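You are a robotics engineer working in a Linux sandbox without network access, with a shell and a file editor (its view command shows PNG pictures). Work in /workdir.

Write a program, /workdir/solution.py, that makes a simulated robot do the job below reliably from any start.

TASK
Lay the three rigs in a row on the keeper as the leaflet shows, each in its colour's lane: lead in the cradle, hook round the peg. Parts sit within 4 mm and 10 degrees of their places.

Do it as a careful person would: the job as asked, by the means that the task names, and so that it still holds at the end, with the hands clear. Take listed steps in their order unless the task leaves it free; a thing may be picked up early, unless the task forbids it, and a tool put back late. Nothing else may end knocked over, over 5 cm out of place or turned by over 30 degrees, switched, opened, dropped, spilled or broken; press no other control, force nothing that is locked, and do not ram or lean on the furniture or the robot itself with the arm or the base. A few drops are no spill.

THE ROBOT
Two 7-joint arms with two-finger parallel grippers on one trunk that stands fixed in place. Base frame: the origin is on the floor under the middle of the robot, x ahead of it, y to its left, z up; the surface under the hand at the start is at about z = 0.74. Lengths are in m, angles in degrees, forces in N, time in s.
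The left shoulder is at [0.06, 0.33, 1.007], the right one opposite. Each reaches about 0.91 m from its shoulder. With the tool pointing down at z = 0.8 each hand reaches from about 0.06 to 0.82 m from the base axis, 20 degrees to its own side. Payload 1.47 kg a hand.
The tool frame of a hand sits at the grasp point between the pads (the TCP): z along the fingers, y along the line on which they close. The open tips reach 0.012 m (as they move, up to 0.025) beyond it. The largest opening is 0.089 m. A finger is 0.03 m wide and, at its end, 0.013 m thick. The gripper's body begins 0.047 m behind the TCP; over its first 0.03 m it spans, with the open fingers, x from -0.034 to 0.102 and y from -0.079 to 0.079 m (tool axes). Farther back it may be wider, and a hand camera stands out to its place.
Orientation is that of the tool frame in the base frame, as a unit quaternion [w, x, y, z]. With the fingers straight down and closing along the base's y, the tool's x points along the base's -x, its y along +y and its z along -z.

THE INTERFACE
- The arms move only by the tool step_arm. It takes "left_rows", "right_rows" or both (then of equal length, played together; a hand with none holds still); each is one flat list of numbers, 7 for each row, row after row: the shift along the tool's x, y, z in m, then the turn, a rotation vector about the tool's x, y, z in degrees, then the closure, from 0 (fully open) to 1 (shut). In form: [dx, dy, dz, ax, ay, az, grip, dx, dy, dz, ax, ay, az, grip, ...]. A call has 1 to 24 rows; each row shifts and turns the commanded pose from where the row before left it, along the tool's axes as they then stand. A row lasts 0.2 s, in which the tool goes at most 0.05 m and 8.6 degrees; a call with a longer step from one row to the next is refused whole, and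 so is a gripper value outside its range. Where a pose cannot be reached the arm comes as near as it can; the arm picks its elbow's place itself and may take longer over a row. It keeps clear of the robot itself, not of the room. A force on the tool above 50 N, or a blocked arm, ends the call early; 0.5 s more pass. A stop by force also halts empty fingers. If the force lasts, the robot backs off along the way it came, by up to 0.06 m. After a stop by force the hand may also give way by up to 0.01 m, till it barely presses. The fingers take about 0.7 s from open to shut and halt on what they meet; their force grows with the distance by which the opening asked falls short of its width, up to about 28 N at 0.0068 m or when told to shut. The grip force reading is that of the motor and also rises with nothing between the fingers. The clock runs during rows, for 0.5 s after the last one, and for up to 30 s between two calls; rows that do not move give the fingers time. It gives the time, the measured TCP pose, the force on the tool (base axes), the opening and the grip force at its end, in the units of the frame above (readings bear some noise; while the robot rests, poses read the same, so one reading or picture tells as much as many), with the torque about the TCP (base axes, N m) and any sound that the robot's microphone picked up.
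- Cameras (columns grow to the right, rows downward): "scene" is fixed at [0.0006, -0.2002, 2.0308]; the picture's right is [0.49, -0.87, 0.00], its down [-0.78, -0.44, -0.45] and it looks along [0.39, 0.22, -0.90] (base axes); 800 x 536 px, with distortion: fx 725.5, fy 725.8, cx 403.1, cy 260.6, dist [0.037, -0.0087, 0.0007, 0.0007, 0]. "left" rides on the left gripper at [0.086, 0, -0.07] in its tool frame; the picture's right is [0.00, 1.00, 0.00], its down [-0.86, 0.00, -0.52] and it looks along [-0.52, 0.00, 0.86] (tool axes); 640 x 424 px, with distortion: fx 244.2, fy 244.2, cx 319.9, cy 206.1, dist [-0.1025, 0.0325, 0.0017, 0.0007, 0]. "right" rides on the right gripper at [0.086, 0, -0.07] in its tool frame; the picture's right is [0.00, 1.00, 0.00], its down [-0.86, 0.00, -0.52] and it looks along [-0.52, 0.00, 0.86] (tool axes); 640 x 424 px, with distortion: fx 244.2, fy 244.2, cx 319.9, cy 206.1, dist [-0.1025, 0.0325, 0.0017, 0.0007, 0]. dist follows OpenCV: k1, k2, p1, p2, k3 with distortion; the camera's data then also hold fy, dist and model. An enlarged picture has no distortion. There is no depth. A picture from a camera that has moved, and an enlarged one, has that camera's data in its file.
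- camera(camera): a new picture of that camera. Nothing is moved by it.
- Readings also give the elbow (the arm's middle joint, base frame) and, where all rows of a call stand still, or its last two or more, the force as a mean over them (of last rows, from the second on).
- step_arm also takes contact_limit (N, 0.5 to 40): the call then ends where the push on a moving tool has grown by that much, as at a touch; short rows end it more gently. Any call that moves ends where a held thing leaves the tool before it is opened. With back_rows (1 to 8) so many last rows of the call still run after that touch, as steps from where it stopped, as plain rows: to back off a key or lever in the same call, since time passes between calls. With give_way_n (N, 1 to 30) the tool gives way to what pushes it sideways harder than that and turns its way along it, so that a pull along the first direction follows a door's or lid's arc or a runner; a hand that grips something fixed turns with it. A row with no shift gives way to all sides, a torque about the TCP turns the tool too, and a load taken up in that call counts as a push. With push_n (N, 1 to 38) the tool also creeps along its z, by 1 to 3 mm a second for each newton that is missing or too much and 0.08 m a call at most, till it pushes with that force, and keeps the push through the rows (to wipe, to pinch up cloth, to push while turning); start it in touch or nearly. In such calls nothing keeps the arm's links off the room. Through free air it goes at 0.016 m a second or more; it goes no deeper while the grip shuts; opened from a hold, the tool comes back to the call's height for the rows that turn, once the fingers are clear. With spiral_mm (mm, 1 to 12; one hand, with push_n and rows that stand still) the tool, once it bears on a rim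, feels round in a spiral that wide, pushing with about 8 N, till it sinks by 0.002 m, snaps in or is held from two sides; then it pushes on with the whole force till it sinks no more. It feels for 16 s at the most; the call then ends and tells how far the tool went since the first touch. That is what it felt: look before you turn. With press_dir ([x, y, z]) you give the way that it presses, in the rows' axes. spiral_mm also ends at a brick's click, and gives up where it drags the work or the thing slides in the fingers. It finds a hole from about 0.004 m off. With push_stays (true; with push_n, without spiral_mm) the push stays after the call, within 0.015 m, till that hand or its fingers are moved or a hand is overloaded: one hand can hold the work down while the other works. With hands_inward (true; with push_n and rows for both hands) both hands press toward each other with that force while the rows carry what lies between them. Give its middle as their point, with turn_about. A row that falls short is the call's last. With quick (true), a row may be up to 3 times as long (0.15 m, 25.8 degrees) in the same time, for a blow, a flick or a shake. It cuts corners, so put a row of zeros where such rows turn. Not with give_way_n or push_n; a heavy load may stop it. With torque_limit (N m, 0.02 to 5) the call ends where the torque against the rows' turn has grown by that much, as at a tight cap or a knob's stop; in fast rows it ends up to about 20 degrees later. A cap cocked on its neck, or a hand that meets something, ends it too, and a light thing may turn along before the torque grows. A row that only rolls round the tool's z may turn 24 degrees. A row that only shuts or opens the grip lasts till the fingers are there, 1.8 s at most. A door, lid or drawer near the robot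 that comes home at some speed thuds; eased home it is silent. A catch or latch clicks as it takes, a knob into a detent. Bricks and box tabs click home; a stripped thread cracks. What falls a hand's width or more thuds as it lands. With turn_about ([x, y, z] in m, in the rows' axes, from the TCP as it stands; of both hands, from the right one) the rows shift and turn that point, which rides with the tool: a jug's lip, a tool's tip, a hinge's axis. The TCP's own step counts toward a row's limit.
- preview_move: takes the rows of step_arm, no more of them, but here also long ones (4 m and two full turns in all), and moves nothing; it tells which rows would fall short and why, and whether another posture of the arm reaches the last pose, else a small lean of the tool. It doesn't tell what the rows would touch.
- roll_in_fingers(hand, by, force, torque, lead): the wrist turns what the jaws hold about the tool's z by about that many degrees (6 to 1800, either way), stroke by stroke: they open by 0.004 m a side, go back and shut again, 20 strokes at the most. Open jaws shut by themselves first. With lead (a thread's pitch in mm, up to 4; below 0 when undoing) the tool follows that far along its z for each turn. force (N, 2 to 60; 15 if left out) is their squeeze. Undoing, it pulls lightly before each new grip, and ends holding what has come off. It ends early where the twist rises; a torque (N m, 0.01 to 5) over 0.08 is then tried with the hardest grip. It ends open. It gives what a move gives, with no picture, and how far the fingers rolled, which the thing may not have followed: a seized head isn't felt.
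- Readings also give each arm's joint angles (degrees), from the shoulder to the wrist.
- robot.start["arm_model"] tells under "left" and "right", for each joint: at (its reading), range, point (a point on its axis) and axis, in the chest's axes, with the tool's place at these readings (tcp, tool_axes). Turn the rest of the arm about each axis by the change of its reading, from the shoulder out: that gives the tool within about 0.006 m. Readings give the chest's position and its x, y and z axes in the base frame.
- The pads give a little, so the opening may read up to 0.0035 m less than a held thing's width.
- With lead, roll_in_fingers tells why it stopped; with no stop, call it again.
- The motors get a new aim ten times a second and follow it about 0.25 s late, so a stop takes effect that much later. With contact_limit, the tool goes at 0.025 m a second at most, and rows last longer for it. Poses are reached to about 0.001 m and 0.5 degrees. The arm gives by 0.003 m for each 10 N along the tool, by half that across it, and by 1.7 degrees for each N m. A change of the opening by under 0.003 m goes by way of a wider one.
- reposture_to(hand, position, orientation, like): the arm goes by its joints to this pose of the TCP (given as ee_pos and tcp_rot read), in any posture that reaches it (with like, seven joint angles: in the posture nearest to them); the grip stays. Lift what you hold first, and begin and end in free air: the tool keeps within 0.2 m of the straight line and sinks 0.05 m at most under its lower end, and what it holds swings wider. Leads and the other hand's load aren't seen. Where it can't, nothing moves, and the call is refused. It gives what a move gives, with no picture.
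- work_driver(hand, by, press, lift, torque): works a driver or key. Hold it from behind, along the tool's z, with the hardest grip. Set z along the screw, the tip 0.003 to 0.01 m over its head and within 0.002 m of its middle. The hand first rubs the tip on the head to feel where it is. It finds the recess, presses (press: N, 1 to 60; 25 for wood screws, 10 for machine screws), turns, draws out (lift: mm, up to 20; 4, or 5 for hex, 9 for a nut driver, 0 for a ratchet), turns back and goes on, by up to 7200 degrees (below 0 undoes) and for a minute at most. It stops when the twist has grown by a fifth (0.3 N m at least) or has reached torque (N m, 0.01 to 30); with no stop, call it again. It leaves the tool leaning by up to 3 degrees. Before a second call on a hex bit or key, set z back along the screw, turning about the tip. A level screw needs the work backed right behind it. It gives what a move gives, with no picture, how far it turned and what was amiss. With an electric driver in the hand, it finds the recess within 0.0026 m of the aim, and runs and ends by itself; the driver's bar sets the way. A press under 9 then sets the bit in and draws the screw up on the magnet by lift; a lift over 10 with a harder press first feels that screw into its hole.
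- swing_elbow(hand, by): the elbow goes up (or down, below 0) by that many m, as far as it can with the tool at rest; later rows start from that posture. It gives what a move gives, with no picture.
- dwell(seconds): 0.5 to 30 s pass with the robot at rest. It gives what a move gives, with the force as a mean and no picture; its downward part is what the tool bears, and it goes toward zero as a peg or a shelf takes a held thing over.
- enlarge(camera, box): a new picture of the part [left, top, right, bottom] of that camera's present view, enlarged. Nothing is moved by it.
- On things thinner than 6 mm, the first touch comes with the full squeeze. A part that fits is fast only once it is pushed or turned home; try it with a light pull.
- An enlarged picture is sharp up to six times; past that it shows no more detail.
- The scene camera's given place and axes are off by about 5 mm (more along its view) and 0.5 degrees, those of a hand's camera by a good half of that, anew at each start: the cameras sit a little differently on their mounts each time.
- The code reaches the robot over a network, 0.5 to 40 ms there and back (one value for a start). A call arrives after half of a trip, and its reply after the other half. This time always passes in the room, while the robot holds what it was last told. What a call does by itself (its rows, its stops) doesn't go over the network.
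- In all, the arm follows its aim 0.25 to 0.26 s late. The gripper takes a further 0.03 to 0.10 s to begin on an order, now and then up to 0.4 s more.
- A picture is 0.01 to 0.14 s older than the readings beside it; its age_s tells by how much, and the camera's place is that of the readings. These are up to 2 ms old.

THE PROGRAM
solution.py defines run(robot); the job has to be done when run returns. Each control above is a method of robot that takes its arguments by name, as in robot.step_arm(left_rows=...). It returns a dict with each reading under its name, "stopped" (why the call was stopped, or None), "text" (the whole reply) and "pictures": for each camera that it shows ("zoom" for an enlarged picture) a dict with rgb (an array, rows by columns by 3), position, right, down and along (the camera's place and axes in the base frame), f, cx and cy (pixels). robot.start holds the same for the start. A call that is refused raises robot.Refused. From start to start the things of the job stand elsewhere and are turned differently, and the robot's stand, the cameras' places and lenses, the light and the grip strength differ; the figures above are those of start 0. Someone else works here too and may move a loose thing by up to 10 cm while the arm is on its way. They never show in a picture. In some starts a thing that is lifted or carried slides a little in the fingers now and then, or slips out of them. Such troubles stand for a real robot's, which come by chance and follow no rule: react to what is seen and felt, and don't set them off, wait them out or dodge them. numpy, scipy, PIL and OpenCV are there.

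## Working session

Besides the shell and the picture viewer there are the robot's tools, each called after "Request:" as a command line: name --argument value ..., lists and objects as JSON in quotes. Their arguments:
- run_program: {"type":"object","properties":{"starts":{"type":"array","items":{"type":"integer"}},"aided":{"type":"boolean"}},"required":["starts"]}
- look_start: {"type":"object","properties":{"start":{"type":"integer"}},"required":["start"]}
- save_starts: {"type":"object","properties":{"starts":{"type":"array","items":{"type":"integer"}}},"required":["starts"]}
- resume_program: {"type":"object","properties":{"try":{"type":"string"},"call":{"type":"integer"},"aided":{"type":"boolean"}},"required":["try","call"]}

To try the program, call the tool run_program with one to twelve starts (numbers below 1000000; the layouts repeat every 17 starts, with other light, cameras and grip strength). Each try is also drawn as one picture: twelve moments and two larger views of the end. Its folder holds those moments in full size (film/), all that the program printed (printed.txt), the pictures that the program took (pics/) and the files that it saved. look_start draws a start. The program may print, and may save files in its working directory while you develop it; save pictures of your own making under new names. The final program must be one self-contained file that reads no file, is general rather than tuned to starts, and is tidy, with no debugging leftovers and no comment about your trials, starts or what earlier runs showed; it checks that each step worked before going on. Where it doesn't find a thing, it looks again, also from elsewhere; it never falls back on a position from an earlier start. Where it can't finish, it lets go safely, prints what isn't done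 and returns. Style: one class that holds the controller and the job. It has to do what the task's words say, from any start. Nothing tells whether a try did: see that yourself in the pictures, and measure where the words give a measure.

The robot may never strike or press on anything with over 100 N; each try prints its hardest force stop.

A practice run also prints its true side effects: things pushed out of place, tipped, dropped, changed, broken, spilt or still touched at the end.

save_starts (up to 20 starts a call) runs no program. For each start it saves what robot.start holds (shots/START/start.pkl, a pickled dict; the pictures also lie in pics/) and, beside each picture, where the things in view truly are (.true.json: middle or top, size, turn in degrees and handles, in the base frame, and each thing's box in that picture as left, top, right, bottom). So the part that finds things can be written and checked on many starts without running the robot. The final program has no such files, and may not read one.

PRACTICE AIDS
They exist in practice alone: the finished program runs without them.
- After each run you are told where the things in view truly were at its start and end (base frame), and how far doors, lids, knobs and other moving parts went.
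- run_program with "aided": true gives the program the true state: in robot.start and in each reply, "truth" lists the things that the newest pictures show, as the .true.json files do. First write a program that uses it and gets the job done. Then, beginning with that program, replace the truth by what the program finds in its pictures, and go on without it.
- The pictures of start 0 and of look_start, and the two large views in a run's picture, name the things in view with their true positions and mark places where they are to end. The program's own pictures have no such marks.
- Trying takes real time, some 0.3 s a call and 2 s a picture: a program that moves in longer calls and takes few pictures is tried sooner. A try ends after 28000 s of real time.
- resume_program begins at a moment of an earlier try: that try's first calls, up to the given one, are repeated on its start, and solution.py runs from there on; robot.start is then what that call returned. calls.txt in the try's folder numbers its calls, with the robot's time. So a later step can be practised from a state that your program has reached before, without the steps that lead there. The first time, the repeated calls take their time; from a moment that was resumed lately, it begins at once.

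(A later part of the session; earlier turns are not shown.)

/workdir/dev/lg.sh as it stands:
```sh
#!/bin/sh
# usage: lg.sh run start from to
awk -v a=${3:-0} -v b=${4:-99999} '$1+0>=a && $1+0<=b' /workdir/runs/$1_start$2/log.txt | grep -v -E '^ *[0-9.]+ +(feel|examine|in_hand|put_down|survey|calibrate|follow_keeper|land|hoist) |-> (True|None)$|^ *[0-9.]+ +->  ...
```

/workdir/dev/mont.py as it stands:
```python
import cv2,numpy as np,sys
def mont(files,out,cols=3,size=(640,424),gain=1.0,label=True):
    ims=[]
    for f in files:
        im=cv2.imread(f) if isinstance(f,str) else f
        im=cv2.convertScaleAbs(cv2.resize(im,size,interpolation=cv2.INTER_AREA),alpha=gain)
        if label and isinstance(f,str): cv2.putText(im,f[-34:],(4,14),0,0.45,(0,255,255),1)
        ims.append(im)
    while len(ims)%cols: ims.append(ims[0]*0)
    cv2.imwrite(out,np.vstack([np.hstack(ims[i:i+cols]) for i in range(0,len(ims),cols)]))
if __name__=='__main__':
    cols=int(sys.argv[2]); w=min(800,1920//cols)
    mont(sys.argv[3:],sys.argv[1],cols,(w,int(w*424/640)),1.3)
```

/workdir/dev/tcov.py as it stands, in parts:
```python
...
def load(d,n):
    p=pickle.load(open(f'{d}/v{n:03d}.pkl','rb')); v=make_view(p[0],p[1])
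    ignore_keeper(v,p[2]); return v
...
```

```bash
cd /workdir; cat dev/p1_vision.py | sed -n 1,330p
```

```text
"""Lay three fishing rigs on their keeper: each lead in its cradle, each hook round its peg.

A pose is [x, y, z, yaw, pitch, roll] in metres and degrees. A hook's frame sits in the middle of
its bead with x toward the bend, a lead's in its middle with x toward the eye. A hand's frame sits
between the finger tips with x toward its camera and z up the fingers. The keeper's frame sits on
the middle of the yellow stripe with x toward the blue lane and y toward the pegs.
"""
from itertools import combinations, product
from types import SimpleNamespace

import cv2
import numpy as np
from scipy.ndimage import map_coordinates
from scipy.optimize import least_squares
from scipy.sparse import coo_matrix
from scipy.sparse.csgraph import dijkstra
from scipy.spatial import cKDTree
from scipy.spatial.transform import Rotation

LANES = {"red": -0.055, "yellow": 0.0, "blue": 0.055}
STRIPE = np.array([0.0077, 0.0798])     # half width and half length
PEG = np.array([0.0115, 0.1360])        # from the middle of its stripe
KEEPER_TOP = 0.752
PART_LEVEL = 0.754                      # about where the middle of a lying part is
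RESTING_ROLL = 14.0                     # a lying hook leans on its point


def lathe(profile, sides):
    """Corner points of a body round the x axis, from (x, radius) pairs."""
    turn = np.arange(sides) * 2 * np.pi / sides
    return np.array([[x, r * np.cos(a), r * np.sin(a)] for x, r in profile for a in turn])


def hook_wire(bend=0.032, radius=0.012, point=0.019):
    """Points along the middle of the hook's wire, and its direction at each."""
    arc = np.radians(np.arange(0, 181, 15))
    line = np.array([[x, 0, 0] for x in np.arange(0.017, bend - 0.001, 0.003)]
                    + [[bend + radius * np.sin(a), radius * (np.cos(a) - 1), 0] for a in arc]
                    + [[x, -2 * radius, 0] for x in np.arange(bend - 0.003, point, -0.003)])
    return line, unit(np.gradient(line, axis=0))


def unit(vectors):
    return vectors / np.maximum(np.linalg.norm(vectors, axis=-1, keepdims=True), 1e-12)


BODY = {"hook": lathe([(-0.0116, 0.004), (-0.008, 0.0069), (0.008, 0.0069), (0.0116, 0.004)], 24),
        "lead": lathe([(-0.0198, 0.006), (-0.014, 0.0091), (0.014, 0.0091), (0.0198, 0.006)], 6)}
AREA = {"hook": 290e-6, "lead": 620e-6}  # of the coloured body's outline
WIRE, WIRE_RUN = hook_wire()
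OUTLINE = {"hook": np.vstack([BODY["hook"], WIRE]),
           "lead": np.linspace(BODY["lead"], BODY["lead"] * [-1, 1, 1], 7).reshape(-1, 3)}
QUARTER_TURN = np.array([[0, 1], [-1, 0]])
COMPASS = np.array([[np.cos(a), np.sin(a)] for a in np.arange(32) * np.pi / 16])
RING = np.array([[0.0226 + 0.002 * c, 0, 0.002 * s] for c, s in COMPASS])  # the lead's eye


# ---------------------------------------------------------------- geometry

def wrap(angle):
    return (angle + 180.0) % 360.0 - 180.0


def axes(pose):
    return Rotation.from_euler("ZYX", np.asarray(pose)[..., 3:], degrees=True).as_matrix()


def place(pose, points):
    """Points of a pose's frame, in the base frame."""
    return np.asarray(points) @ axes(pose).T + pose[:3]


def local(pose, points):
    """Points of the base frame, in a pose's frame."""
    return (np.asarray(points) - pose[:3]) @ axes(pose)


def pose_of(position, rotation):
    return np.r_[position, Rotation.from_matrix(rotation).as_euler("ZYX", degrees=True)]


def compose(pose, inner):
    return pose_of(place(pose, inner[:3]), axes(pose) @ axes(inner))


def relative(pose, other):
    return pose_of(local(pose, other[:3]), axes(pose).T @ axes(other))


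# ---------------------------------------------------------------- pictures

def make_view(picture, mount):
    """An enlarged (distortion-free) picture with its camera and its colour masks."""
    given = Rotation.from_matrix(np.array([picture["right"], picture["down"], picture["along"]]).T)
    view = SimpleNamespace(rgb=picture["rgb"], f=picture["f"], ridges=None,
                           centre=np.array([picture["cx"], picture["cy"]]),
                           given=(np.array(picture["position"]), given.as_matrix()))
    red, green, blue = cv2.split(np.log(cv2.GaussianBlur(view.rgb, (0, 0), 0.8) + np.float32(8)))
    warm, cool = red - green, green - blue
    view.masks = {"red": (warm > 0.55) & (cool < 0.5),
                  "yellow": (cool > 0.62) & (warm < 0.45) & (warm > -0.2),
                  "blue": (cool < -0.33) & (warm < -0.15),
                  "braid": (warm < -0.35) & (cool > 0.0)}
    view.ignored = {colour: np.zeros(warm.shape, np.uint8) for colour in LANES}
    return remount(view, mount)


def remount(view, mount):
    """Correct a view's camera by the mount's error: a shift and a small turn in camera axes."""
    position, rotation = view.given
    view.position = position + rotation @ mount[:3]
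    view.rotation = rotation @ Rotation.from_rotvec(mount[3:]).as_matrix()
    return view


def depth(view, points):
    return np.maximum((np.asarray(points) - view.position) @ view.rotation[:, 2], 1e-3)


def project(view, points):
    sideways = (np.asarray(points) - view.position) @ view.rotation[:, :2]
    return sideways / depth(view, points)[..., None] * view.f + view.centre


def rays(view, pixels):
    flat = (np.asarray(pixels, float) - view.centre) / view.f
    return unit(flat @ view.rotation[:, :2].T + view.rotation[:, 2])


def on_level(view, pixels, z):
    ray = rays(view, pixels)
    return view.position + ray * (z - view.position[2]) / np.minimum(ray[..., 2:], -1e-3)


def sample(image, pixels, outside=0):
    return map_coordinates(image, [pixels[..., 1], pixels[..., 0]], order=1, cval=outside)


def disc(radius):
    size = 2 * max(1, int(round(radius))) + 1
    return cv2.getStructuringElement(cv2.MORPH_ELLIPSE, (size, size))


def silhouette(view, points):
    mask = np.zeros(view.rgb.shape[:2], np.uint8)
    corners = np.clip(project(view, points), -5000, 5000).round().astype(np.int32)
    return cv2.fillConvexPoly(mask, cv2.convexHull(corners), 1)


def contours(mask):
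    found, _ = cv2.findContours(mask.astype(np.uint8), cv2.RETR_EXTERNAL, cv2.CHAIN_APPROX_NONE)
    return [c[:, 0] for c in found if len(c) >= 12]


def off_border(view, pixels, margin=2):
    size = np.array(view.rgb.shape[1::-1])
    return ((pixels >= margin) & (pixels < size - margin)).all(-1)


# ---------------------------------------------------------------- the keeper

def spot_keeper(view):
    """The keeper's rough pose from any two of its stripes, or None."""
    stripes = {colour: [] for colour in LANES}
    for colour in LANES:
        for contour in contours(cv2.morphologyEx(view.masks[colour].astype(np.uint8), cv2.MORPH_CLOSE, disc(3))):
            flat = on_level(view, contour, KEEPER_TOP)[:, :2].astype(np.float32)
            middle, size, _ = cv2.minAreaRect(flat)
            if abs(max(size) - 2 * STRIPE[1]) < 0.012 and abs(min(size) - 2 * STRIPE[0]) < 0.008:
                stripes[colour].append(np.array(middle))
    for one, other in (("red", "blue"), ("red", "yellow"), ("yellow", "blue")):
        for start, end in product(stripes[one], stripes[other]):
            across = (end - start) / (LANES[other] - LANES[one])
            if abs(np.linalg.norm(across) - 1) < 0.1:
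                yaw = np.degrees(np.arctan2(across[1], across[0]))
                return np.r_[start - LANES[one] * across, KEEPER_TOP, yaw, 0, 0]
    return None


def fit_keeper(views, mount, keeper, free):
    """Fit a camera's mount error and the keeper's pose, as far as named in free, to the stripes.

    Returns both, and the median misfit of the stripes' edges in metres.
    """
    def on_keeper(x, view, pixels):
        pose = keeper + np.r_[x[6:10], 0, 0]
        return local(pose, on_level(remount(view, mount + x[:6]), pixels, pose[2]))[:, :2]

    def misfits(x, edges):
        return np.concatenate([(np.abs(on_keeper(x, view, pixels) - [lane, 0]) - STRIPE).max(1)
                               - x[10] * depth(view, keeper[:3]) / view.f for view, pixels, lane in edges])

    def solve(residuals, x):
        return least_squares(lambda x: np.r_[np.ravel(residuals(x)), x / spread], x, x_scale=spread).x

    spread = np.r_[[0.003] * 3, [0.006] * 3, [0.02, 0.02, 0.0005, 3.0], 1.0]
    for name, entries in (("mount", [0, 1, 2, 3, 4, 5, 8]), ("keeper", [6, 7, 8, 9])):
        spread[entries] *= 1.0 if name in free else 1e-3
    ends = np.array([[x, y, 0] for x in LANES.values() for y in (-STRIPE[1], STRIPE[1])])
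    spotted = [(view, project(view, place(pose, ends)))
               for view, pose in zip(views, map(spot_keeper, views)) if pose is not None]
    x = solve(lambda x: [(on_keeper(x, *seen) - ends[:, :2]) / 0.002 for seen in spotted], np.zeros(11))
    edges = []
    for view, (colour, lane) in product(views, LANES.items()):
        pixels = np.vstack(contours(view.masks[colour]) + [np.zeros((0, 2))])[::4]
        pixels = pixels[off_border(view, pixels)]
        edges.append((view, pixels[np.abs(misfits(x, [(view, pixels, lane)])) < 0.015], lane))
    if sum(len(pixels) for _, pixels, _ in edges) < 150:
        return mount, keeper, np.inf
    for scatter in (0.008, 0.003, 0.001, 0.0005, 0.0003, 0.0003):
        weights = 1 / (1 + (misfits(x, edges) / scatter) ** 2) / 0.0006
        x = solve(lambda x: misfits(x, edges) * weights, x)
    return mount + x[:6], keeper + np.r_[x[6:10], 0, 0], np.median(np.abs(misfits(x, edges)))


def ignore_keeper(view, keeper):
    """Mark the keeper's stripes and pegs, so that they are not taken for parts."""
    margin = 0.001 + 0.006 * depth(view, keeper[:3])
    corners = np.array([[x, y, 0] for x in (-1, 1) for y in (-1, 1)]) * np.r_[STRIPE + margin, 0]
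    peg = np.array([np.r_[PEG + (0.010 + margin) * way, z] for way in COMPASS for z in (0.005, 0.015)])
    for colour, lane in LANES.items():
        for points in (corners, peg):
            points = place(keeper, points + [lane, 0, 0])
            if depth(view, points).min() > 0.02:
                view.ignored[colour] |= silhouette(view, points)


# ---------------------------------------------------------------- the parts

def body_mask(view, colour, scale):
    """A colour's pixels off the keeper's markings, with the gaps under braid and wire closed."""
    mask = (view.masks[colour] & (view.ignored[colour] == 0)).astype(np.uint8)
    mask = cv2.morphologyEx(mask, cv2.MORPH_OPEN, disc(0.0006 * scale))
    return cv2.morphologyEx(mask, cv2.MORPH_CLOSE, disc(0.0018 * scale))


def blobs(view, colour, near):
    """Compact patches of a colour: ray, place and true area if flat, and whether a marking cuts them."""
    found, markings = [], cv2.dilate(view.ignored[colour], disc(2))
    for contour in contours(body_mask(view, colour, view.f / depth(view, near))):
        middle, size, _ = cv2.minAreaRect(contour)
        cut = markings[contour[:, 1], contour[:, 0]].mean() > 0.15
        if max(size) < (10 if cut else 4) * min(size) and off_border(view, contour).all():
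            ray, spot = rays(view, middle), on_level(view, middle, PART_LEVEL)
            area = cv2.contourArea(contour) + len(contour) / 2
            area *= (depth(view, spot) / view.f) ** 2 * (ray @ view.rotation[:, 2])
            found.append(SimpleNamespace(origin=view.position, ray=ray, spot=spot, area=area, cut=cut))
    return found


def triangulate(sightings):
    """The point nearest to the blobs' rays, and how far the worst ray passes from it."""
    across = [np.eye(3) - np.outer(s.ray, s.ray) for s in sightings]
    point = np.linalg.lstsq(sum(across), sum(a @ s.origin for a, s in zip(across, sightings)),
                            rcond=None)[0]
    return point, max(np.linalg.norm(a @ (point - s.origin)) for a, s in zip(across, sightings))


def extents(view, colour, region, scale):
    """How far a colour reaches within a region in each compass direction, in pixels.

    Also tells for each direction whether that end is in plain view.
    """
    pixels = np.vstack(contours(body_mask(view, colour, scale) & region) + [np.zeros((0, 2), int)])
    if len(pixels) == 0:
        return np.full(len(COMPASS), -1e6), np.zeros(len(COMPASS), bool)
    ends = pixels[(pixels @ COMPASS.T).argmax(0)]
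    unknown = cv2.dilate(view.ignored[colour] | (1 - region), disc(3))
    plain = off_border(view, ends) & (unknown[ends[:, 1], ends[:, 0]] == 0)
    return (ends * COMPASS).sum(1) + 0.5, plain


def extent_misfit(view, seen, points, scale):
    """Seen less modelled extents in metres; a hidden end only counts where it sticks out."""
    reach, plain = seen
    misfit = (reach - (project(view, points) @ COMPASS.T).max(-2)) / scale
    return np.where(plain, misfit, np.maximum(misfit, 0))


RIDGE_SCALE = 2500.0    # pixels per metre in the ridge maps
RIDGE_TURNS = 12


def ridge_maps(view, middle):
    """For each direction, how much each spot round a hook looks like the middle of a bare wire."""
    zoom = RIDGE_SCALE * depth(view, middle) / view.f
    size = int(0.14 * RIDGE_SCALE)
    shift = size / 2 - project(view, middle) * zoom
    smooth = cv2.GaussianBlur(np.log(view.rgb + np.float32(20)), (0, 0), max(0.7, 0.6 / zoom))
    coloured = np.any(list(view.masks.values()), axis=0).astype(np.float32)
    image, coloured = (cv2.warpAffine(source, np.c_[zoom * np.eye(2), shift], (size, size),
                                      borderMode=cv2.BORDER_REPLICATE) for source in (smooth, coloured))
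    bare = 1 - cv2.dilate(coloured, disc(2))
    gx, gy = (cv2.Sobel(image, cv2.CV_32F, dx, 1 - dx, scale=1 / 8) * bare[..., None] for dx in (1, 0))
    xx, xy, yy = (gx * gx).sum(2), (gx * gy).sum(2), (gy * gy).sum(2)
    grid = np.mgrid[-5:6, -5:6].astype(np.float32)
    maps = []
    for angle in np.arange(RIDGE_TURNS) * np.pi / RIDGE_TURNS:
        c, s = np.float32(np.cos(angle)), np.float32(np.sin(angle))
        crosswise = np.maximum(xx * s * s - 2 * xy * c * s + yy * c * c, 0)
        edge = np.maximum(np.sqrt(crosswise) - np.sqrt(np.maximum(xx + yy - crosswise, 0)), 0)
        edge /= edge + 0.05
        along, across = grid[1] * c + grid[0] * s, grid[0] * c - grid[1] * s
        kernel = np.exp(-0.5 * ((along / 4) ** 2 + (across / 0.9) ** 2)).round(3)
        edge = cv2.filter2D(edge, -1, kernel / kernel.sum())
        bands = [cv2.warpAffine(edge, np.float32([[1, 0, -s * offset], [0, 1, c * offset]]), edge.shape[::-1])
                 for offset in (2.3, -2.3, 7, -7)]
        maps.append(np.minimum(bands[0], bands[1]) - (bands[2] + bands[3]) / 4)
    return SimpleNamespace(maps=np.array(maps) * (1 - coloured), zoom=zoom, shift=shift, middle=middle)


def ridge_strength(view, middle, pixels, runs):
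    """The ridge maps at these pixels, for wire running in these picture directions."""
    if view.ridges is None or np.linalg.norm(view.ridges.middle - middle) > 0.012:
        view.ridges = ridge_maps(view, middle)
    turn = np.round(np.arctan2(runs[..., 1], runs[..., 0]) / np.pi * RIDGE_TURNS) % RIDGE_TURNS
    at = pixels * view.ridges.zoom + view.ridges.shift
    turn = np.broadcast_to(turn, at.shape[:-1])
    return map_coordinates(view.ridges.maps, [turn, at[..., 1], at[..., 0]], order=1)


def trace_wire(view, pose, scale, span):
    """Where the wire is seen beside its modelled points: pixels, normals and weights."""
    pixels = project(view, place(pose, WIRE))
    runs = unit(project(view, place(pose, WIRE + 0.001 * WIRE_RUN)) - pixels)
    normals = runs @ QUARTER_TURN
    offsets = np.linspace(-span, span, 41) * scale
    across = pixels[:, None] + offsets[:, None] * normals[:, None]
    profile = ridge_strength(view, pose[:3], across, runs[:, None])
    peak = profile.max(1)
```

```bash
cd /workdir; cat dev/p1_vision.py | sed -n 330,600p; cat dev/p7_weave.py; cat dev/v.py
```

```text
    peak = profile.max(1)
    top = np.maximum(profile - 0.7 * peak[:, None], 0) + 1e-9
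    pixels = pixels + (top @ offsets / top.sum(1))[:, None] * normals
    return pixels, normals, np.clip(peak / 0.2, 0, 1)


def search_turn(views, colour, kind, middle):
    """The best of many orientations for a part with this middle."""
    poses = np.array([[*middle, yaw, pitch, 0] for yaw in range(0, 360, 4)
                      for pitch in range(-32, 33, 8)], float)
    cost = 0.1 * (poses[:, 4] / 30) ** 2
    for view in views:
        scale = view.f / depth(view, middle)
        around = np.linalg.norm(BODY[kind], axis=1).max() + 0.004
        ball = middle + around * COMPASS @ view.rotation[:, :2].T
        seen = extents(view, colour, silhouette(view, ball), scale)
        misfit = extent_misfit(view, seen, BODY[kind] @ axes(poses).transpose(0, 2, 1) + middle, scale)
        shift = misfit @ COMPASS * 2 / len(COMPASS)
        cost += np.abs(misfit - shift @ COMPASS.T).mean(1) / 0.002
    if kind == "lead":
        return poses[cost.argmin()]
    likely, rolls = np.argsort(cost)[:300], np.arange(-165, 181, 15)
    poses, cost = np.repeat(poses[likely], len(rolls), 0), np.repeat(cost[likely], len(rolls))
    poses[:, 5] = np.tile(rolls, len(likely))
    turned = axes(poses).transpose(0, 2, 1)
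    for view in views:
        scale = view.f / depth(view, middle)
        pixels = project(view, WIRE @ turned + middle)
        runs = project(view, (WIRE + 0.001 * WIRE_RUN) @ turned + middle) - pixels
        # Wire that is foreshortened, or that hides the other leg, is worth less.
        apart = np.abs(((pixels[:, -1] - pixels[:, 0]) @ QUARTER_TURN * unit(runs[:, 0])).sum(1)) / scale
        worth = np.linalg.norm(runs, axis=2) / (0.001 * scale) * np.clip(0.4 + apart / 0.015, 0, 1)[:, None]
        cost -= (worth * (np.minimum(ridge_strength(view, middle, pixels, runs), 0.2) - 0.03)).mean(1) / 0.05
    return poses[cost.argmin()]


def search_wire(view, colour, near):
    """The likeliest pose of a hook lying flat round a place, also with its bead on a like colour."""
    steps = np.arange(-0.036, 0.0361, 0.0012)
    shifts = np.array([[x, y, 0] for x in steps for y in steps])
    coloured = sample(view.masks[colour].astype(np.float32), project(view, near + shifts)) > 0.5
    shifts = np.vstack([shifts[coloured], np.zeros(3)])
    best, most = None, -np.inf
    for yaw, roll in product(range(0, 360, 5), (RESTING_ROLL, 180 - RESTING_ROLL)):
        pose = np.r_[near, yaw, 0, roll]
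        wire = place(pose, WIRE)
        runs = project(view, place(pose, WIRE + 0.001 * WIRE_RUN)) - project(view, wire)
        scores = np.minimum(ridge_strength(view, near, project(view, wire + shifts[:, None]), runs), 0.2).mean(1)
        if scores.max() > most:
            best, most = pose + np.r_[shifts[scores.argmax()], 0, 0, 0], scores.max()
    return best


def fit_part(views, colour, kind, pose, spread=(0.01, 0.01, 0.003, 30, 15, 30)):
    """Refine a part's pose, which is known to about spread, on its outline and its wire.

    Returns the pose with the outline's misfit in metres and the share of wire that was seen.
    """
    prior = pose
    scales = [view.f / depth(view, pose[:3]) for view in views]

    def misfits(pose):
        body, wire = place(pose, BODY[kind]), place(pose, WIRE)
        return (np.concatenate([extent_misfit(view, seen, body, scale)
                                for view, seen, scale in zip(views, outlines, scales)]),
                np.array([((project(view, wire) - pixels) * normals).sum(1) * weights / scale
                          for view, (pixels, normals, weights), scale in zip(views, traces, scales)]))

    def residuals(pose):
        outline, wire = misfits(pose)
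        return np.r_[outline / 0.0005, wire.ravel() / 0.0004, (pose - prior) / spread]

    for span in (0.005, 0.003, 0.002):
        outlines = [extents(view, colour, cv2.dilate(silhouette(view, place(pose, BODY[kind])),
                                                     disc(span * scale)), scale)
                    for view, scale in zip(views, scales)]
        traces = [trace_wire(view, pose, scale, span) for view, scale in zip(views, scales)
                  if kind == "hook"]
        pose = least_squares(residuals, pose, loss="soft_l1", x_scale=[0.001] * 3 + [2] * 3).x
    outline, wire = misfits(pose)
    plain = np.concatenate([seen[1] for seen in outlines])
    shares = [np.mean(weights * (np.abs(off) < 0.001)) for (_, _, weights), off in zip(traces, wire)]
    coloured = all(sample(view.masks[colour].astype(np.float32), project(view, place(pose, BODY[kind] / 2))).mean()
                   > 0.6 for view in views)
    unseen = 0.0 if coloured and min(shares, default=0) > 0.7 else np.inf
    return SimpleNamespace(pose=pose, wire=min(shares, default=1.0), views=len(views),
                           misfit=np.abs(outline[plain]).mean() if plain.mean() > 0.25 else unseen)


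def eye_likeness(view, pose):
    """How much the front of this lead pose shows a metal eye with the braid at it."""
    scale = view.f / depth(view, pose[:3])
    grey = cv2.GaussianBlur(np.log(view.rgb.mean(2, dtype=np.float32) + 20), (0, 0), 0.0002 * scale)
    edges = np.hypot(*np.gradient(grey)) * 0.001 * scale
    coloured = np.any([view.masks[colour] for colour in LANES], axis=0).astype(np.uint8)
    edges *= cv2.dilate(coloured, disc(0.0007 * scale)) == 0
    patch = np.concatenate([COMPASS * r for r in np.linspace(0.15, 1, 8)])
    eye = project(view, place(pose, [0.0232, 0, 0]))
    metal = sample(np.minimum(edges, 0.6), eye + patch * 0.0025 * scale).mean()
    braid = sample(view.masks["braid"].astype(np.float32), eye + patch * 0.007 * scale).mean()
    return metal + min(braid, 0.05)


def ring_roll(view, pose):
    """The roll of a lead, 0 or 60 degrees either way, from its eye ring as seen before its nose."""
    scale = view.f / depth(view, pose[:3])
    nose = cv2.erode(silhouette(view, place(pose, BODY["lead"])), disc(0.0005 * scale)) > 0
    pixels = np.argwhere(nose & ~view.masks["braid"])[:, ::-1]
    pixels = pixels[np.linalg.norm(pixels - project(view, place(pose, RING.mean(0))), axis=1) < 0.004 * scale]
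    image = cv2.GaussianBlur(np.log(view.rgb + np.float32(20)), (0, 0), 0.0001 * scale)
    tint = np.ptp(image, axis=2)
    metal = tint[pixels[:, 1], pixels[:, 0]] < 0.6 * np.median(tint[nose])
    wire = 0.0007 * scale

    def likeness(ring):
        cover = cKDTree(ring).query(pixels)[0] < wire
        ends = ring[(ring @ COMPASS.T).argmax(0)]
        step = np.linalg.norm([sample(image[..., channel], ends + 0.75 * wire * COMPASS)
                               - sample(image[..., channel], ends + 1.25 * wire * COMPASS)
                               for channel in range(3)], axis=0)
        return (cover & metal).sum() / ((cover | metal).sum() + 1) + 2 * np.mean(step / (step + 0.2))

    rings = {roll: project(view, place(pose + [0, 0, 0, 0, 0, roll], RING)) for roll in (0, 60, -60)}
    shifts = np.array(list(product(np.linspace(-0.001, 0.001, 11), repeat=2))) * scale
    return max(rings, key=lambda roll: max(likeness(rings[roll] + shift) for shift in shifts))


def find_part(views, colour, kind, near):
    """A part's pose from close views with no knowledge of how it is turned, or None."""
    def oddness(blob):
        size = np.log(blob.area / AREA[kind])
        return max(size, -size / (3 if blob.cut else 1)) + np.linalg.norm((blob.spot - near)[:2]) / 0.06

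    sightings = [min(blobs(view, colour, near), key=oddness, default=None) for view in views]
    if any(blob is None or oddness(blob) > 1.6 for blob in sightings):
        return None
    if len(views) > 1 and not any(blob.cut for blob in sightings):
        middle = triangulate(sightings)[0]
    else:
        middle = np.mean([on_level(view, project(view, blob.spot), near[2])
                          for view, blob in zip(views, sightings)], axis=0)
    fit = fit_part(views, colour, kind, search_turn(views, colour, kind, middle))
    if kind == "lead":
        other_way = compose(fit.pose, np.array([0, 0, 0, 180.0, 0, 0]))
        fit.eye = sum(eye_likeness(view, fit.pose) - eye_likeness(view, other_way) for view in views)
        if fit.eye < 0:
            fit.pose, fit.eye = other_way, -fit.eye
    return fit


def measure_part(views, colour, kind, expected, favour=0.0):
    """The best fit of a part round an expected pose, or None, and whether it can be trusted.

    In the choice between fits, one that is rolled as expected gains favour.
    """
    def worth(fit):
        return fit.wire + (fit.misfit < 0.0007 and abs(fit.pose[4]) < 35) - 0.15 * (fit.views == 1)

    def tries():
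        if kind == "hook":
            yield fit_part(views, colour, kind, expected)
        yield find_part(views, colour, kind, expected[:3])
        if kind == "hook":
            pose = search_wire(views[-1], colour, expected[:3])
            yield fit_part(views, colour, kind, pose)
        if max(map(worth, fits), default=0) < 1.55:
            # A hook that creeps fits the last view only, and a lead on its stripe may stand out in just one.
            singles = [find_part(views[-1:], colour, kind, expected[:3]),
                       find_part(views[:1], colour, kind, expected[:3]) if kind == "lead" else
                       fit_part(views[-1:], colour, kind, pose, (0.01, 0.01, 0.001, 30, 5, 10))]
            yield from (fit for fit in singles if fit is not None and abs(fit.pose[2] - expected[2]) < 0.005)

    fits = []
    for fit in filter(None, tries()):
        fits.append(fit)
        if worth(fit) > 1.8:
            break
    best = max(fits, key=lambda fit: worth(fit) + favour * (abs(wrap(fit.pose[5] - expected[5])) < 30), default=None)
    return best, best is not None and worth(best) > 1.55


def match_parts(views, colour, known):
    """Add rough poses of a rig's missing parts, from patches at table height in two overviews."""
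    seen = [blobs(view, colour, on_level(view, np.array(view.rgb.shape[1::-1]) / 2, PART_LEVEL))
            for view in views]
    patches = []
    for i, j in combinations(reversed(range(len(views))), 2):
        for pair in product(seen[i], seen[j]):
            point, miss = triangulate(pair)
            small, large = sorted(blob.area for blob in pair)
            if (miss < 0.004 and -0.02 < point[2] - PART_LEVEL < 0.028 and pair[0].ray @ pair[1].ray < 0.99
                    and small > AREA["hook"] / 2 and large < 2 * min(small, AREA["lead"])
                    and all(np.linalg.norm(point - patch.point) > 0.012 for patch in patches)
                    and all(np.linalg.norm(point - pose[:3]) > 0.03 for pose in known.values())):
                patches.append(SimpleNamespace(point=point, area=large, views=[views[i], views[j]]))
    found, best = dict(known), 0.3
    for patch in [] if "hook" in known else patches:
        fit = find_part(patch.views, colour, "hook", patch.point) if patch.area < 1.6 * AREA["hook"] else None
        if fit is not None and fit.wire > best:
            found["hook"], best = fit.pose, fit.wire
    others = [p for p in patches if "hook" not in found or np.linalg.norm(p.point - found["hook"][:3]) > 0.012]
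    if others and "lead" not in known:
        patch = min(others, key=lambda patch: abs(np.log(patch.area / AREA["lead"])))
        fit = find_part(patch.views, colour, "lead", patch.point)
        found["lead"] = np.r_[patch.point, 0, 0, 0] if fit is None else fit.pose
    return found


def trace_braid(view, ends):
    """The pixels of the braid between two points: the cheapest way along thin green lines and under parts."""
    red, green, _ = cv2.split(np.log(cv2.GaussianBlur(view.rgb.astype(np.float32), (0, 0), 0.7) + 20))
    line = cv2.morphologyEx(green - red, cv2.MORPH_TOPHAT, disc(3))
    line = np.clip((line - np.median(line)) / 0.08, 0, 1)
    line[np.any([view.masks[colour] for colour in LANES], axis=0)] = 0.6
    cost = (1 + 12 * (1 - line) ** 2).ravel()
    index = np.arange(line.size).reshape(line.shape)
    links = ((index[:-1], index[1:], 1), (index[:, :-1], index[:, 1:], 1),
             (index[:-1, :-1], index[1:, 1:], 1.4), (index[1:, :-1], index[:-1, 1:], 1.4))
    one, other, length = np.hstack([np.broadcast_arrays(a.ravel(), b.ravel(), c) for a, b, c in links])
    one, other = one.astype(int), other.astype(int)
    graph = coo_matrix((length * (cost[one] + cost[other]) / 2, (one, other)), shape=(line.size,) * 2)
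    columns, rows = np.clip(project(view, ends), 0, np.array(line.shape[::-1]) - 1).astype(int).T
    detour = dijkstra(graph.tocsr(), directed=False, indices=index[rows, columns]).sum(0)
    return np.argwhere((detour < detour.min() + 8).reshape(line.shape))[:, ::-1]


def meets_braid(view, braid, kind, pose):
    """Whether a part with this pose touches a braid's pixels, or nearly."""
    outline = project(view, place(pose, OUTLINE[kind]))
    return cKDTree(braid).query(outline)[0].min() < 0.004 * view.f / depth(view, pose[:3])


def under_braid(view, hook):
    """Whether braid runs over a hook with this pose, so that lifting the hook would hitch it round."""
    line = np.vstack([np.linspace([-0.009, 0, 0], WIRE[0], 9, endpoint=False), WIRE])
    line = np.linspace(line[:-1], line[1:], 10, endpoint=False)
    return sample(view.masks["braid"].astype(np.float32), project(view, place(hook, line))).sum() > 1


def clutter_map(views, keeper):
    """A function that tells how many edges lie round a line between two points of the keeper's frame."""
    step, half = 0.002, 0.8
    xs = np.arange(-half, half, step)
    grid = place(keeper, np.stack([*np.meshgrid(xs, xs, indexing="ij"), np.zeros((len(xs),) * 2)], -1))
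    maps = []
    for view in views:
        image = cv2.GaussianBlur(np.log(view.rgb + np.float32(20)), (0, 0), 0.8)
        edges = np.linalg.norm(np.gradient(image, axis=(0, 1)), axis=(0, 3)) > 0.06
        edges = edges + 3.0 * np.any([view.masks[colour] for colour in LANES], axis=0)
        maps.append(sample(edges, project(view, grid), outside=1))
    spread = cv2.GaussianBlur(np.min(maps, axis=0), (0, 0), 0.022 / step)

    def clutter(ends):
        at = ((np.linspace(*ends, 5) + half) / step).astype(int)
        return spread[at[:, 0], at[:, 1]] @ [4, 1, 1, 1, 2]

    return clutter
CAP = 520
def TEST(job):
    job.park("left"); job.find_keeper(); job.lay("yellow")
    job.look_down("right", job.keeper[:3] + [0.04, 0.2, 0], 0.25, (0, 0.02, 0.46))
import sys,os,pickle,cv2; sys.path.insert(0,'/workdir/dev')
from mont import mont
import glob
ims=[]
for a in sys.argv[1:]:
    if '_' in a or '/' in a: d=a if '/' in a else glob.glob('/workdir/runs/'+a.replace('_','_start'))[0]; tag=a; continue
    f=f'{d}/v{int(a):03d}'
    im=cv2.imread(f+'.jpg') if os.path.exists(f+'.jpg') else pickle.load(open(f+'.pkl','rb'))[0]['rgb'][...,::-1].copy()
    cv2.putText(im,f'{tag} {a}',(6,24),0,0.8,(0,255,255),2); ims.append(im)
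cols=2 if len(ims)<=4 else 3 if len(ims)<=6 else 4
w={2:640,3:520,4:440}[cols]
mont(ims,'/tmp/m.png',cols,(w,w*424//640),1.25)
```

```bash
cd /workdir; W=200 dev/lg.sh 028 20 20 170
```

```text
24 keeper 6 [.4529 -.2790 .7516 -0.4 0.0 0.0] [1.4 0.1 2.6] [0.19 0.29 0.41] 0.11 [0.46, -0.28, .753]
34 -> {'hook': '[.3128 .0763 .7471 45.0 -3.4 26.1]', 'lead': '[.4690 .0430 .7642 -160.4 -3.3 13.6]'}
38 ON 9 []
38 ON 9 []
38 ON 9 hook
38 ON 9 []
38 fetch blue hook
48 fit [10, 11] blue hook [.3777 .0799 .7554 10.5 -1.1 13.4] m0.26 w1.00 TRUE [.3783 .0795 .754 ] 11 t13
48 pick right blue hook [.3777 .0799 .7554 10.5 -1.1 13.4] .005
56 -> [-.0003 .0000 .0038 0.0 -0.2 6.2] None
56 layout free right hook way 135 [.549 .036 .749] [.4158 .1712 .7556 134.6 0.0 0.0]
90 fol touch [.4157 .1717 .7524 134.4 0.2 8.0] off [ 0.4 0.6 12.3] F [0.4, 0.9, -0.2] w .0142 J3 2.9 cr .000
101 -> {'hook': '[.4557 .0356 .7560 320.3 7.8 -10.5]', 'lead': '[.5185 .0447 .7635 348.1 -10.4 -11.1]'}
101 fetch yellow hook
110 fit [14, 15] yellow hook [.4606 .0326 .7566 307.6 1.8 16.5] m0.26 w1.00 TRUE [.4615 .0321 .754 ] -52 t14
110 pick right yellow hook [.4606 .0326 .7566 307.6 1.8 16.5] .005
116 -> [.0003 .0000 .0040 0.0 0.7 9.6] None
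116 layout keep yellow hook [.0003 .0000 .0040 0.0 0.7 9.6] [.5185 .0447 .7635 348.1 -10.4 -11.1] way 150 [ .638 -0.39 0.74 ] [.6097 -.1681 .7466 84.6 0.0 0.0]
137 follow_keeper
138 keeper 16 [.4538 -.2770 .7516 -0.3 0.0 0.0] [1.4 0.1 2.6] [0.19 0.29 0.41] 0.23 [0.46, -0.28, .753]
138 -> .
138 layout keep yellow hook [.0003 .0000 .0040 0.0 0.7 9.6] [.5185 .0447 .7635 348.1 -10.4 -11.1] way 150 [ .638 -0.39 0.74 ] [.6097 -.1681 .7466 84.6 0.0 0.0]
157 fol touch [.6088 -.1680 .7436 84.6 -0.4 4.4] off [-0.5 0.2 13.1] F [-0.6, -0.1, 0.6] w .0141 J3 5.0 cr .000
162 seat_lead yellow
167 fit [17, 18] yellow hook [.6062 -.1538 .7466 48.7 26.6 34.9] m1.27 w0.35 TRUE [ .6059 -.1525 .745 ] 38 t14
167 fit [17, 18] yellow hook [.6066 -.1541 .7449 40.5 10.5 10.1] m0.98 w0.50 TRUE [ .6059 -.1525 .745 ] 38 t14
167 fit [17, 18] yellow hook [.6066 -.1541 .7445 41.6 4.6 14.6] m0.98 w0.36 TRUE [ .6059 -.1525 .745 ] 38 t14
167 fit [18] yellow hook [.6062 -.1519 .7471 37.7 -2.4 -50.1] m0.06 w0.95 TRUE [ .6059 -.1525 .745 ] 38 t14
167 fit [18] yellow hook [.6064 -.1517 .7481 37.4 0.1 15.0] m0.12 w0.95 TRUE [ .6059 -.1525 .745 ] 38 t14
```

```bash
cd /workdir; python3 dev/v.py 028_20 9 10 11 12 13 14; cp /tmp/m.png /tmp/m1.png; python3 dev/raw.py 028_20 9 2>&1; cat dev/raw.py; cat dev/p3_debug.py
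```

```text
# raw views side by side: raw.py out run n [n ...]
import sys,pickle,cv2,numpy as np
ims=[]
run=sys.argv[1]
for a in sys.argv[2:]:
    if '_' in a: run=a; continue
    r,s=run.split('_')
    p=pickle.load(open(f'/workdir/runs/{r}_start{s}/v{int(a):03d}.pkl','rb'))[0]['rgb'][...,::-1]
    p=cv2.resize(p,(900,int(900*p.shape[0]/p.shape[1])),interpolation=cv2.INTER_CUBIC)[:596]
    p=np.pad(p,((0,596-p.shape[0]),(0,0),(0,0))).copy()
    cv2.putText(p,f'{run} {a}',(5,20),0,0.6,(0,255,255),2); ims.append(p)
if len(ims)%2: ims.append(np.zeros_like(ims[0]))
cv2.imwrite('/tmp/m.png',np.vstack([np.hstack(ims[i:i+2]) for i in range(0,len(ims),2)]))


# ================= development only =================
import functools, pickle, time as _time, traceback
np.set_printoptions(precision=4, suppress=True, linewidth=200)
CAP = 2400
_log = open("log.txt", "w"); _job = None; _depth = [0]; _truth = {}; _n = [0]
def _p(*a): print(f"{_job.state['clock']:6.1f}", " " * _depth[0], *a, file=_log, flush=True)
def _f(x):
    if isinstance(x, np.ndarray) and x.shape == (6,): return "[%.4f %.4f %.4f %.1f %.1f %.1f]" % tuple(x)
    if isinstance(x, SimpleNamespace) and hasattr(x, "misfit"): return f"{_f(x.pose)} m{x.misfit*1000:.2f} w{x.wire:.2f}" + (f" e{x.eye:.2f}" if hasattr(x, "eye") else "")
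    if isinstance(x, tuple): return " ".join(_f(y) for y in x)
    if isinstance(x, (str, float, int, bool, type(None))): return str(x)
    if isinstance(x, np.ndarray) and x.size in (2, 3): return str(x)
    return "."
def _tr(colour, kind):
    t = _truth.get(colour + (" beaded hook" if kind == "hook" else " lead weight"))
    if not t: return ""
    a = np.radians(t["yaw"]); c = np.array(t["centre"])
    if kind == "hook": c = c + 0.0122 * np.array([np.cos(a), np.sin(a), 0]) - 0.0092 * np.array([-np.sin(a), np.cos(a), 0]) * np.cos(np.radians(t["tilt"]))
    return f"TRUE {c.round(4)} {wrap(t['yaw'] + 180):.0f} t{t['tilt']}"
def _wrap(name):
    fn = getattr(RigJob, name)
    def w(self, *a, **k):
        _p(name, *[_f(x) for x in a]); _depth[0] += 1
        try: r = fn(self, *a, **k)
        finally: _depth[0] -= 1
        _p(" ->", _f(r) if name != "survey" else {k: _f(v) for k, v in self.at[a[0]].items()}); return r
    setattr(RigJob, name, w)
for _m in "draw_back stir drag feel calibrate survey examine in_hand pick put_down hoist land fetch seat_hook set_in check shift rub nudge roll_over seat_lead abandon follow_keeper".split():
    if hasattr(RigJob, _m): _wrap(_m)
_look = RigJob.look
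def _look2(self, hand, point, half):
    if self.state['clock'] > CAP: raise TimeoutError
    v = _look(self, hand, point, half); _n[0] += 1; v.n = _n[0]
    t = _rep[0].get("truth") or []; t = t["things"] if isinstance(t, dict) else t
    _truth.update({x["name"]: x for x in t})
    pickle.dump((_rep[0]["pictures"]["zoom"], self.mount.get(hand), self.keeper, t, self.pose(hand)), open(f"v{v.n:03d}.pkl", "wb"))
    return v
RigJob.look = _look2
_fit = fit_part
def fit_part(views, colour, kind, pose, *a):
    r = _fit(views, colour, kind, pose, *a)
    if depth(views[0], pose[:3]) < 0.3:
        _p("fit", [v.n for v in views], colour, kind, _f(r), _tr(colour, kind))
        for v in views:
            im = v.rgb[..., ::-1].copy()
            cv2.polylines(im, [cv2.convexHull(np.clip(project(v, place(r.pose, BODY[kind])), -5000, 5000).round().astype(np.int32))], True, (255, 0, 255), 1)
            for u in np.clip(project(v, place(r.pose, WIRE)), -5000, 5000) if kind == "hook" else []: cv2.circle(im, tuple(int(x) for x in u.round()), 2, (0, 255, 0), -1)
            cv2.imwrite(f"v{v.n:03d}.jpg", im)
    return r
_fk = fit_keeper
def fit_keeper(views, *a):
    r = _fk(views, *a); _p("keeper", views[-1].n, _f(r[1]), (r[0][:3] * 1000).round(1), np.degrees(r[0][3:]).round(2), f"{r[2]*1000:.2f}", _truth.get("rig keeper", {}).get("centre")); return r
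for _m in ("follow", "reposture"):
    def _mk(fn, name):
        def w(self, hand, path, *a, **k):
            r = fn(self, hand, path, *a, **k); end = np.atleast_2d(path)[-1]; d = self.pose(hand) - end
            q = self.state[hand + "_joint angles"]
            if self.state["stopped"] or (name == "follow" and np.linalg.norm(d[:3]) > 0.003) or abs(q[2]) > 50 or (hand == "right" and self.crowding(hand, [self.pose(hand)], q[2]) > 0.062):
                _p(name, hand, str(self.state["stopped"]).split(": ")[-1][:22], _f(self.pose(hand)), "off", (d[:3] * 1000).round(1), "F", self.state[hand + "_contact_force"], "w", self.state[hand + "_width"], "J3", q[2], "cr %.3f" % self.crowding(hand, [self.pose(hand)], q[2]))
            return r
        return w
    setattr(RigJob, _m, _mk(getattr(RigJob, _m), _m))
_rep = [None]
class _Spy:
    def __init__(s, r): s._r = r
    def __getattr__(s, n): return getattr(s._r, n)
    def enlarge(s, **k): _rep[0] = s._r.enlarge(**k); return _rep[0]
def run(robot):
    global _job
    _job = RigJob(_Spy(robot))
    try: TEST(_job) if "TEST" in globals() else _job.run()
    except Exception: _p(traceback.format_exc()); print("EXCEPTION")
    print("t", _job.state["clock"], "pics", _n[0], {c: sorted(s) for c, s in _job.seated.items()})
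_rr = ring_roll
def ring_roll(view, pose):
    r = _rr(view, pose); _p("RING", view.n, r, _tr(_col[0], "lead")); return r
_col = [None]; _lay = RigJob.lay
def _lay2(self, colour): _col[0] = colour; return _lay(self, colour)
RigJob.lay = _lay2
for _m in ("keeper_layout", "free_layout"):
    def _mk2(fn, name):
        def w(self, *a):
            r = fn(self, *a); _p("layout", name[:4], _f(a), "way %.0f" % np.degrees(np.arctan2(r[1][1], r[1][0])), r[0].round(3), _f(r[2])); return r
        return w
    setattr(RigJob, _m, _mk2(getattr(RigJob, _m), _m))
_ly = meets_braid
_ub = under_braid
def under_braid(view, hook):
    r = _ub(view, hook)
    if r: _p("FOUL", view.n)
    return r
def meets_braid(view, braid, kind, hook):
    r = _ly(view, braid, kind, hook); _p("ON", view.n, kind if r else "[]")
    im = view.rgb[..., ::-1].copy(); im[braid[:, 1], braid[:, 0]] = (255, 0, 255)
    for u in project(view, place(hook, WIRE)): cv2.circle(im, tuple(int(x) for x in u.round()), 1, (0, 255, 0), -1)
    cv2.imwrite(f"v{view.n:03d}.jpg", im); return r
```

View /tmp/m1.png

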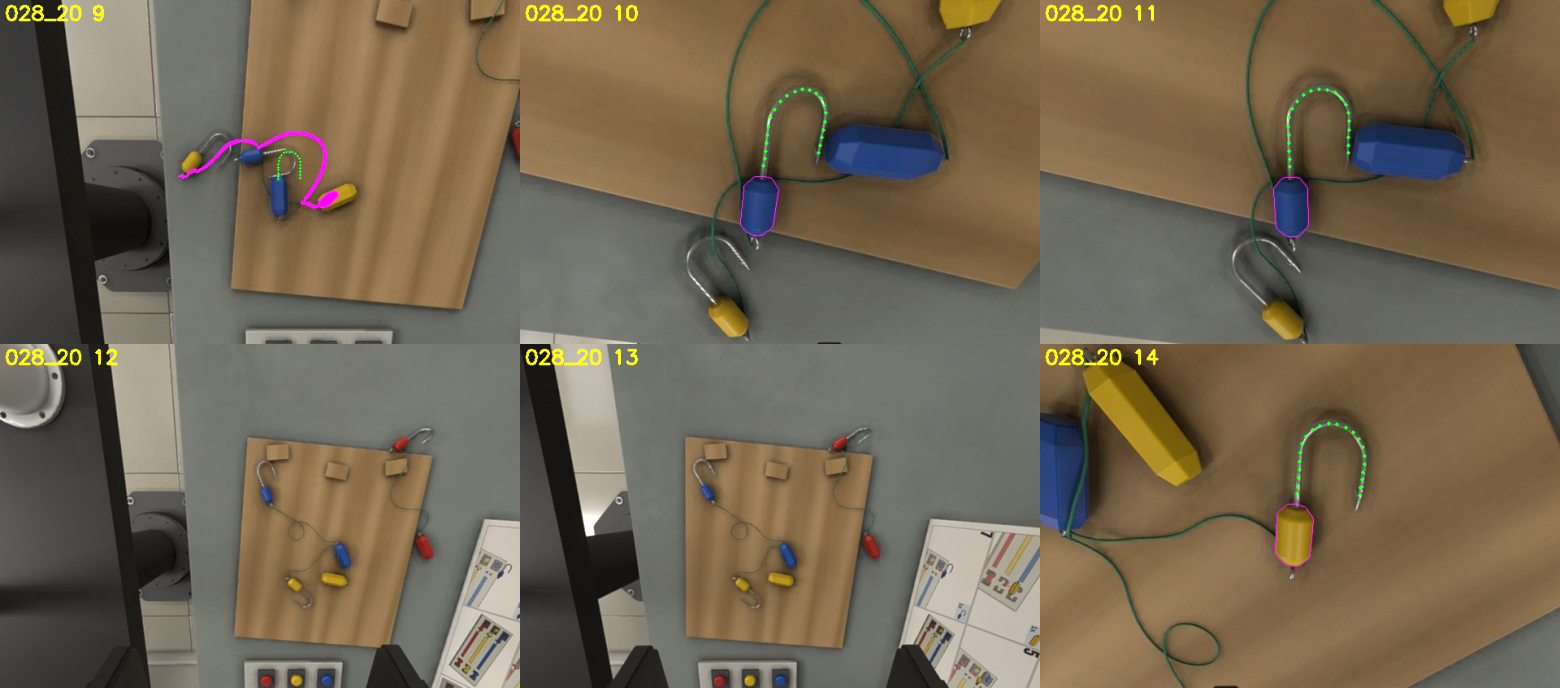

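```bash
cd /workdir; ls runs | tr '\n' ' '; echo; ls shots | tr '\n' ' '; echo; for d in runs/02[3-7]_start*; do s=${d##*start}; echo -n "$d L$((s%17)): "; grep -h " ON " $d/log.txt | awk '{print $3}' | uniq | tr '\n' ' '; echo; done
```

```text
002_start1 003_start1 004_start4 005_start0 005_start1 005_start2 005_start3 005_start4 005_start5 005_start6 005_start7 005_start8 006_start10 006_start11 006_start12 006_start13 006_start14 006_start15 006_start16 006_start9 007_start2 008_start5 009_start5 010_start5 011_start0 011_start16 011_start4 011_start5 011_start6 011_start7 012_start14 012_start16 012_start4 012_start5 012_start6 012_start7 012_start8 012_start9 013_start16 013_start5 013_start7 013_start9 014_start7 014_start9 015_start5 015_start7 016_start5 016_start7 017_start16 017_start4 017_start5 017_start7 018_start1 019_start0 019_start1 019_start2 019_start3 020_start13 020_start15 020_start2 021_start11 021_start12 021_start13 021_start3 022_start10 022_start6 022_start8 022_start9 023_start14 023_start17 023_start20 023_start25 024_start25 025_start18 025_start21 025_start22 026_start19 026_start24 026_start28 026_start33 027_start26 027_start27 027_start29 027_start30 027_start32 027_start34 027_start35 027_start37 027_start38 027_start39 027_start40 027_start42 028_start20 028_start37 028_start54 028_start71 
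0 1 10 11 12 13 14 15 16 2 3 4 5 6 7 8 9 
runs/023_start14 L14: 9 31 
runs/023_start17 L0: 9 46 
runs/023_start20 L3: 9 76 
runs/023_start25 L8: 9 29 
runs/024_start25 L8: 
runs/025_start18 L1: 9 131 
runs/025_start21 L4: 9 52 
runs/025_start22 L5: 9 29 
runs/026_start19 L2: 9 36 
runs/026_start24 L7: 9 31 
runs/026_start28 L11: 9 29 
runs/026_start33 L16: 9 31 
runs/027_start26 L9: 9 29 
runs/027_start27 L10: 9 38 
runs/027_start29 L12: 9 29 
runs/027_start30 L13: 9 33 
runs/027_start32 L15: 9 50 
runs/027_start34 L0: 9 36 
runs/027_start35 L1: 9 29 
runs/027_start37 L3: 9 50 
runs/027_start38 L4: 9 50 
runs/027_start39 L5: 9 29 
runs/027_start40 L6: 9 39 
runs/027_start42 L8: 9 47 
```

```bash
cd /workdir; cat > dev/ov.py <<'E'
# overviews of start pictures, cropped round the rigs
import pickle,cv2,numpy as np,sys,glob,json
sys.path.insert(0,'dev')
ims=[]
for a in sys.argv[1:]:
    d,n=a.split(':'); p=pickle.load(open(f'runs/{d.replace("_","_start")}/v{int(n):03d}.pkl','rb'))[0]['rgb'][...,::-1]
    h,w=p.shape[:2]; p=p[h//8:h-h//8,w//4:w-w//4]
    p=cv2.resize(p,(600,600),interpolation=cv2.INTER_CUBIC); cv2.putText(p,a,(5,20),0,0.6,(0,255,255),2); ims.append(p)
while len(ims)%3: ims.append(np.zeros_like(ims[0]))
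cv2.imwrite('/tmp/m.png',np.vstack([np.hstack(ims[i:i+3]) for i in range(0,len(ims),3)]))
E
python3 dev/ov.py 027_35:9 026_19:9 027_30:9 027_32:9 026_28:29 027_37:50
```

```text
(no output)
```

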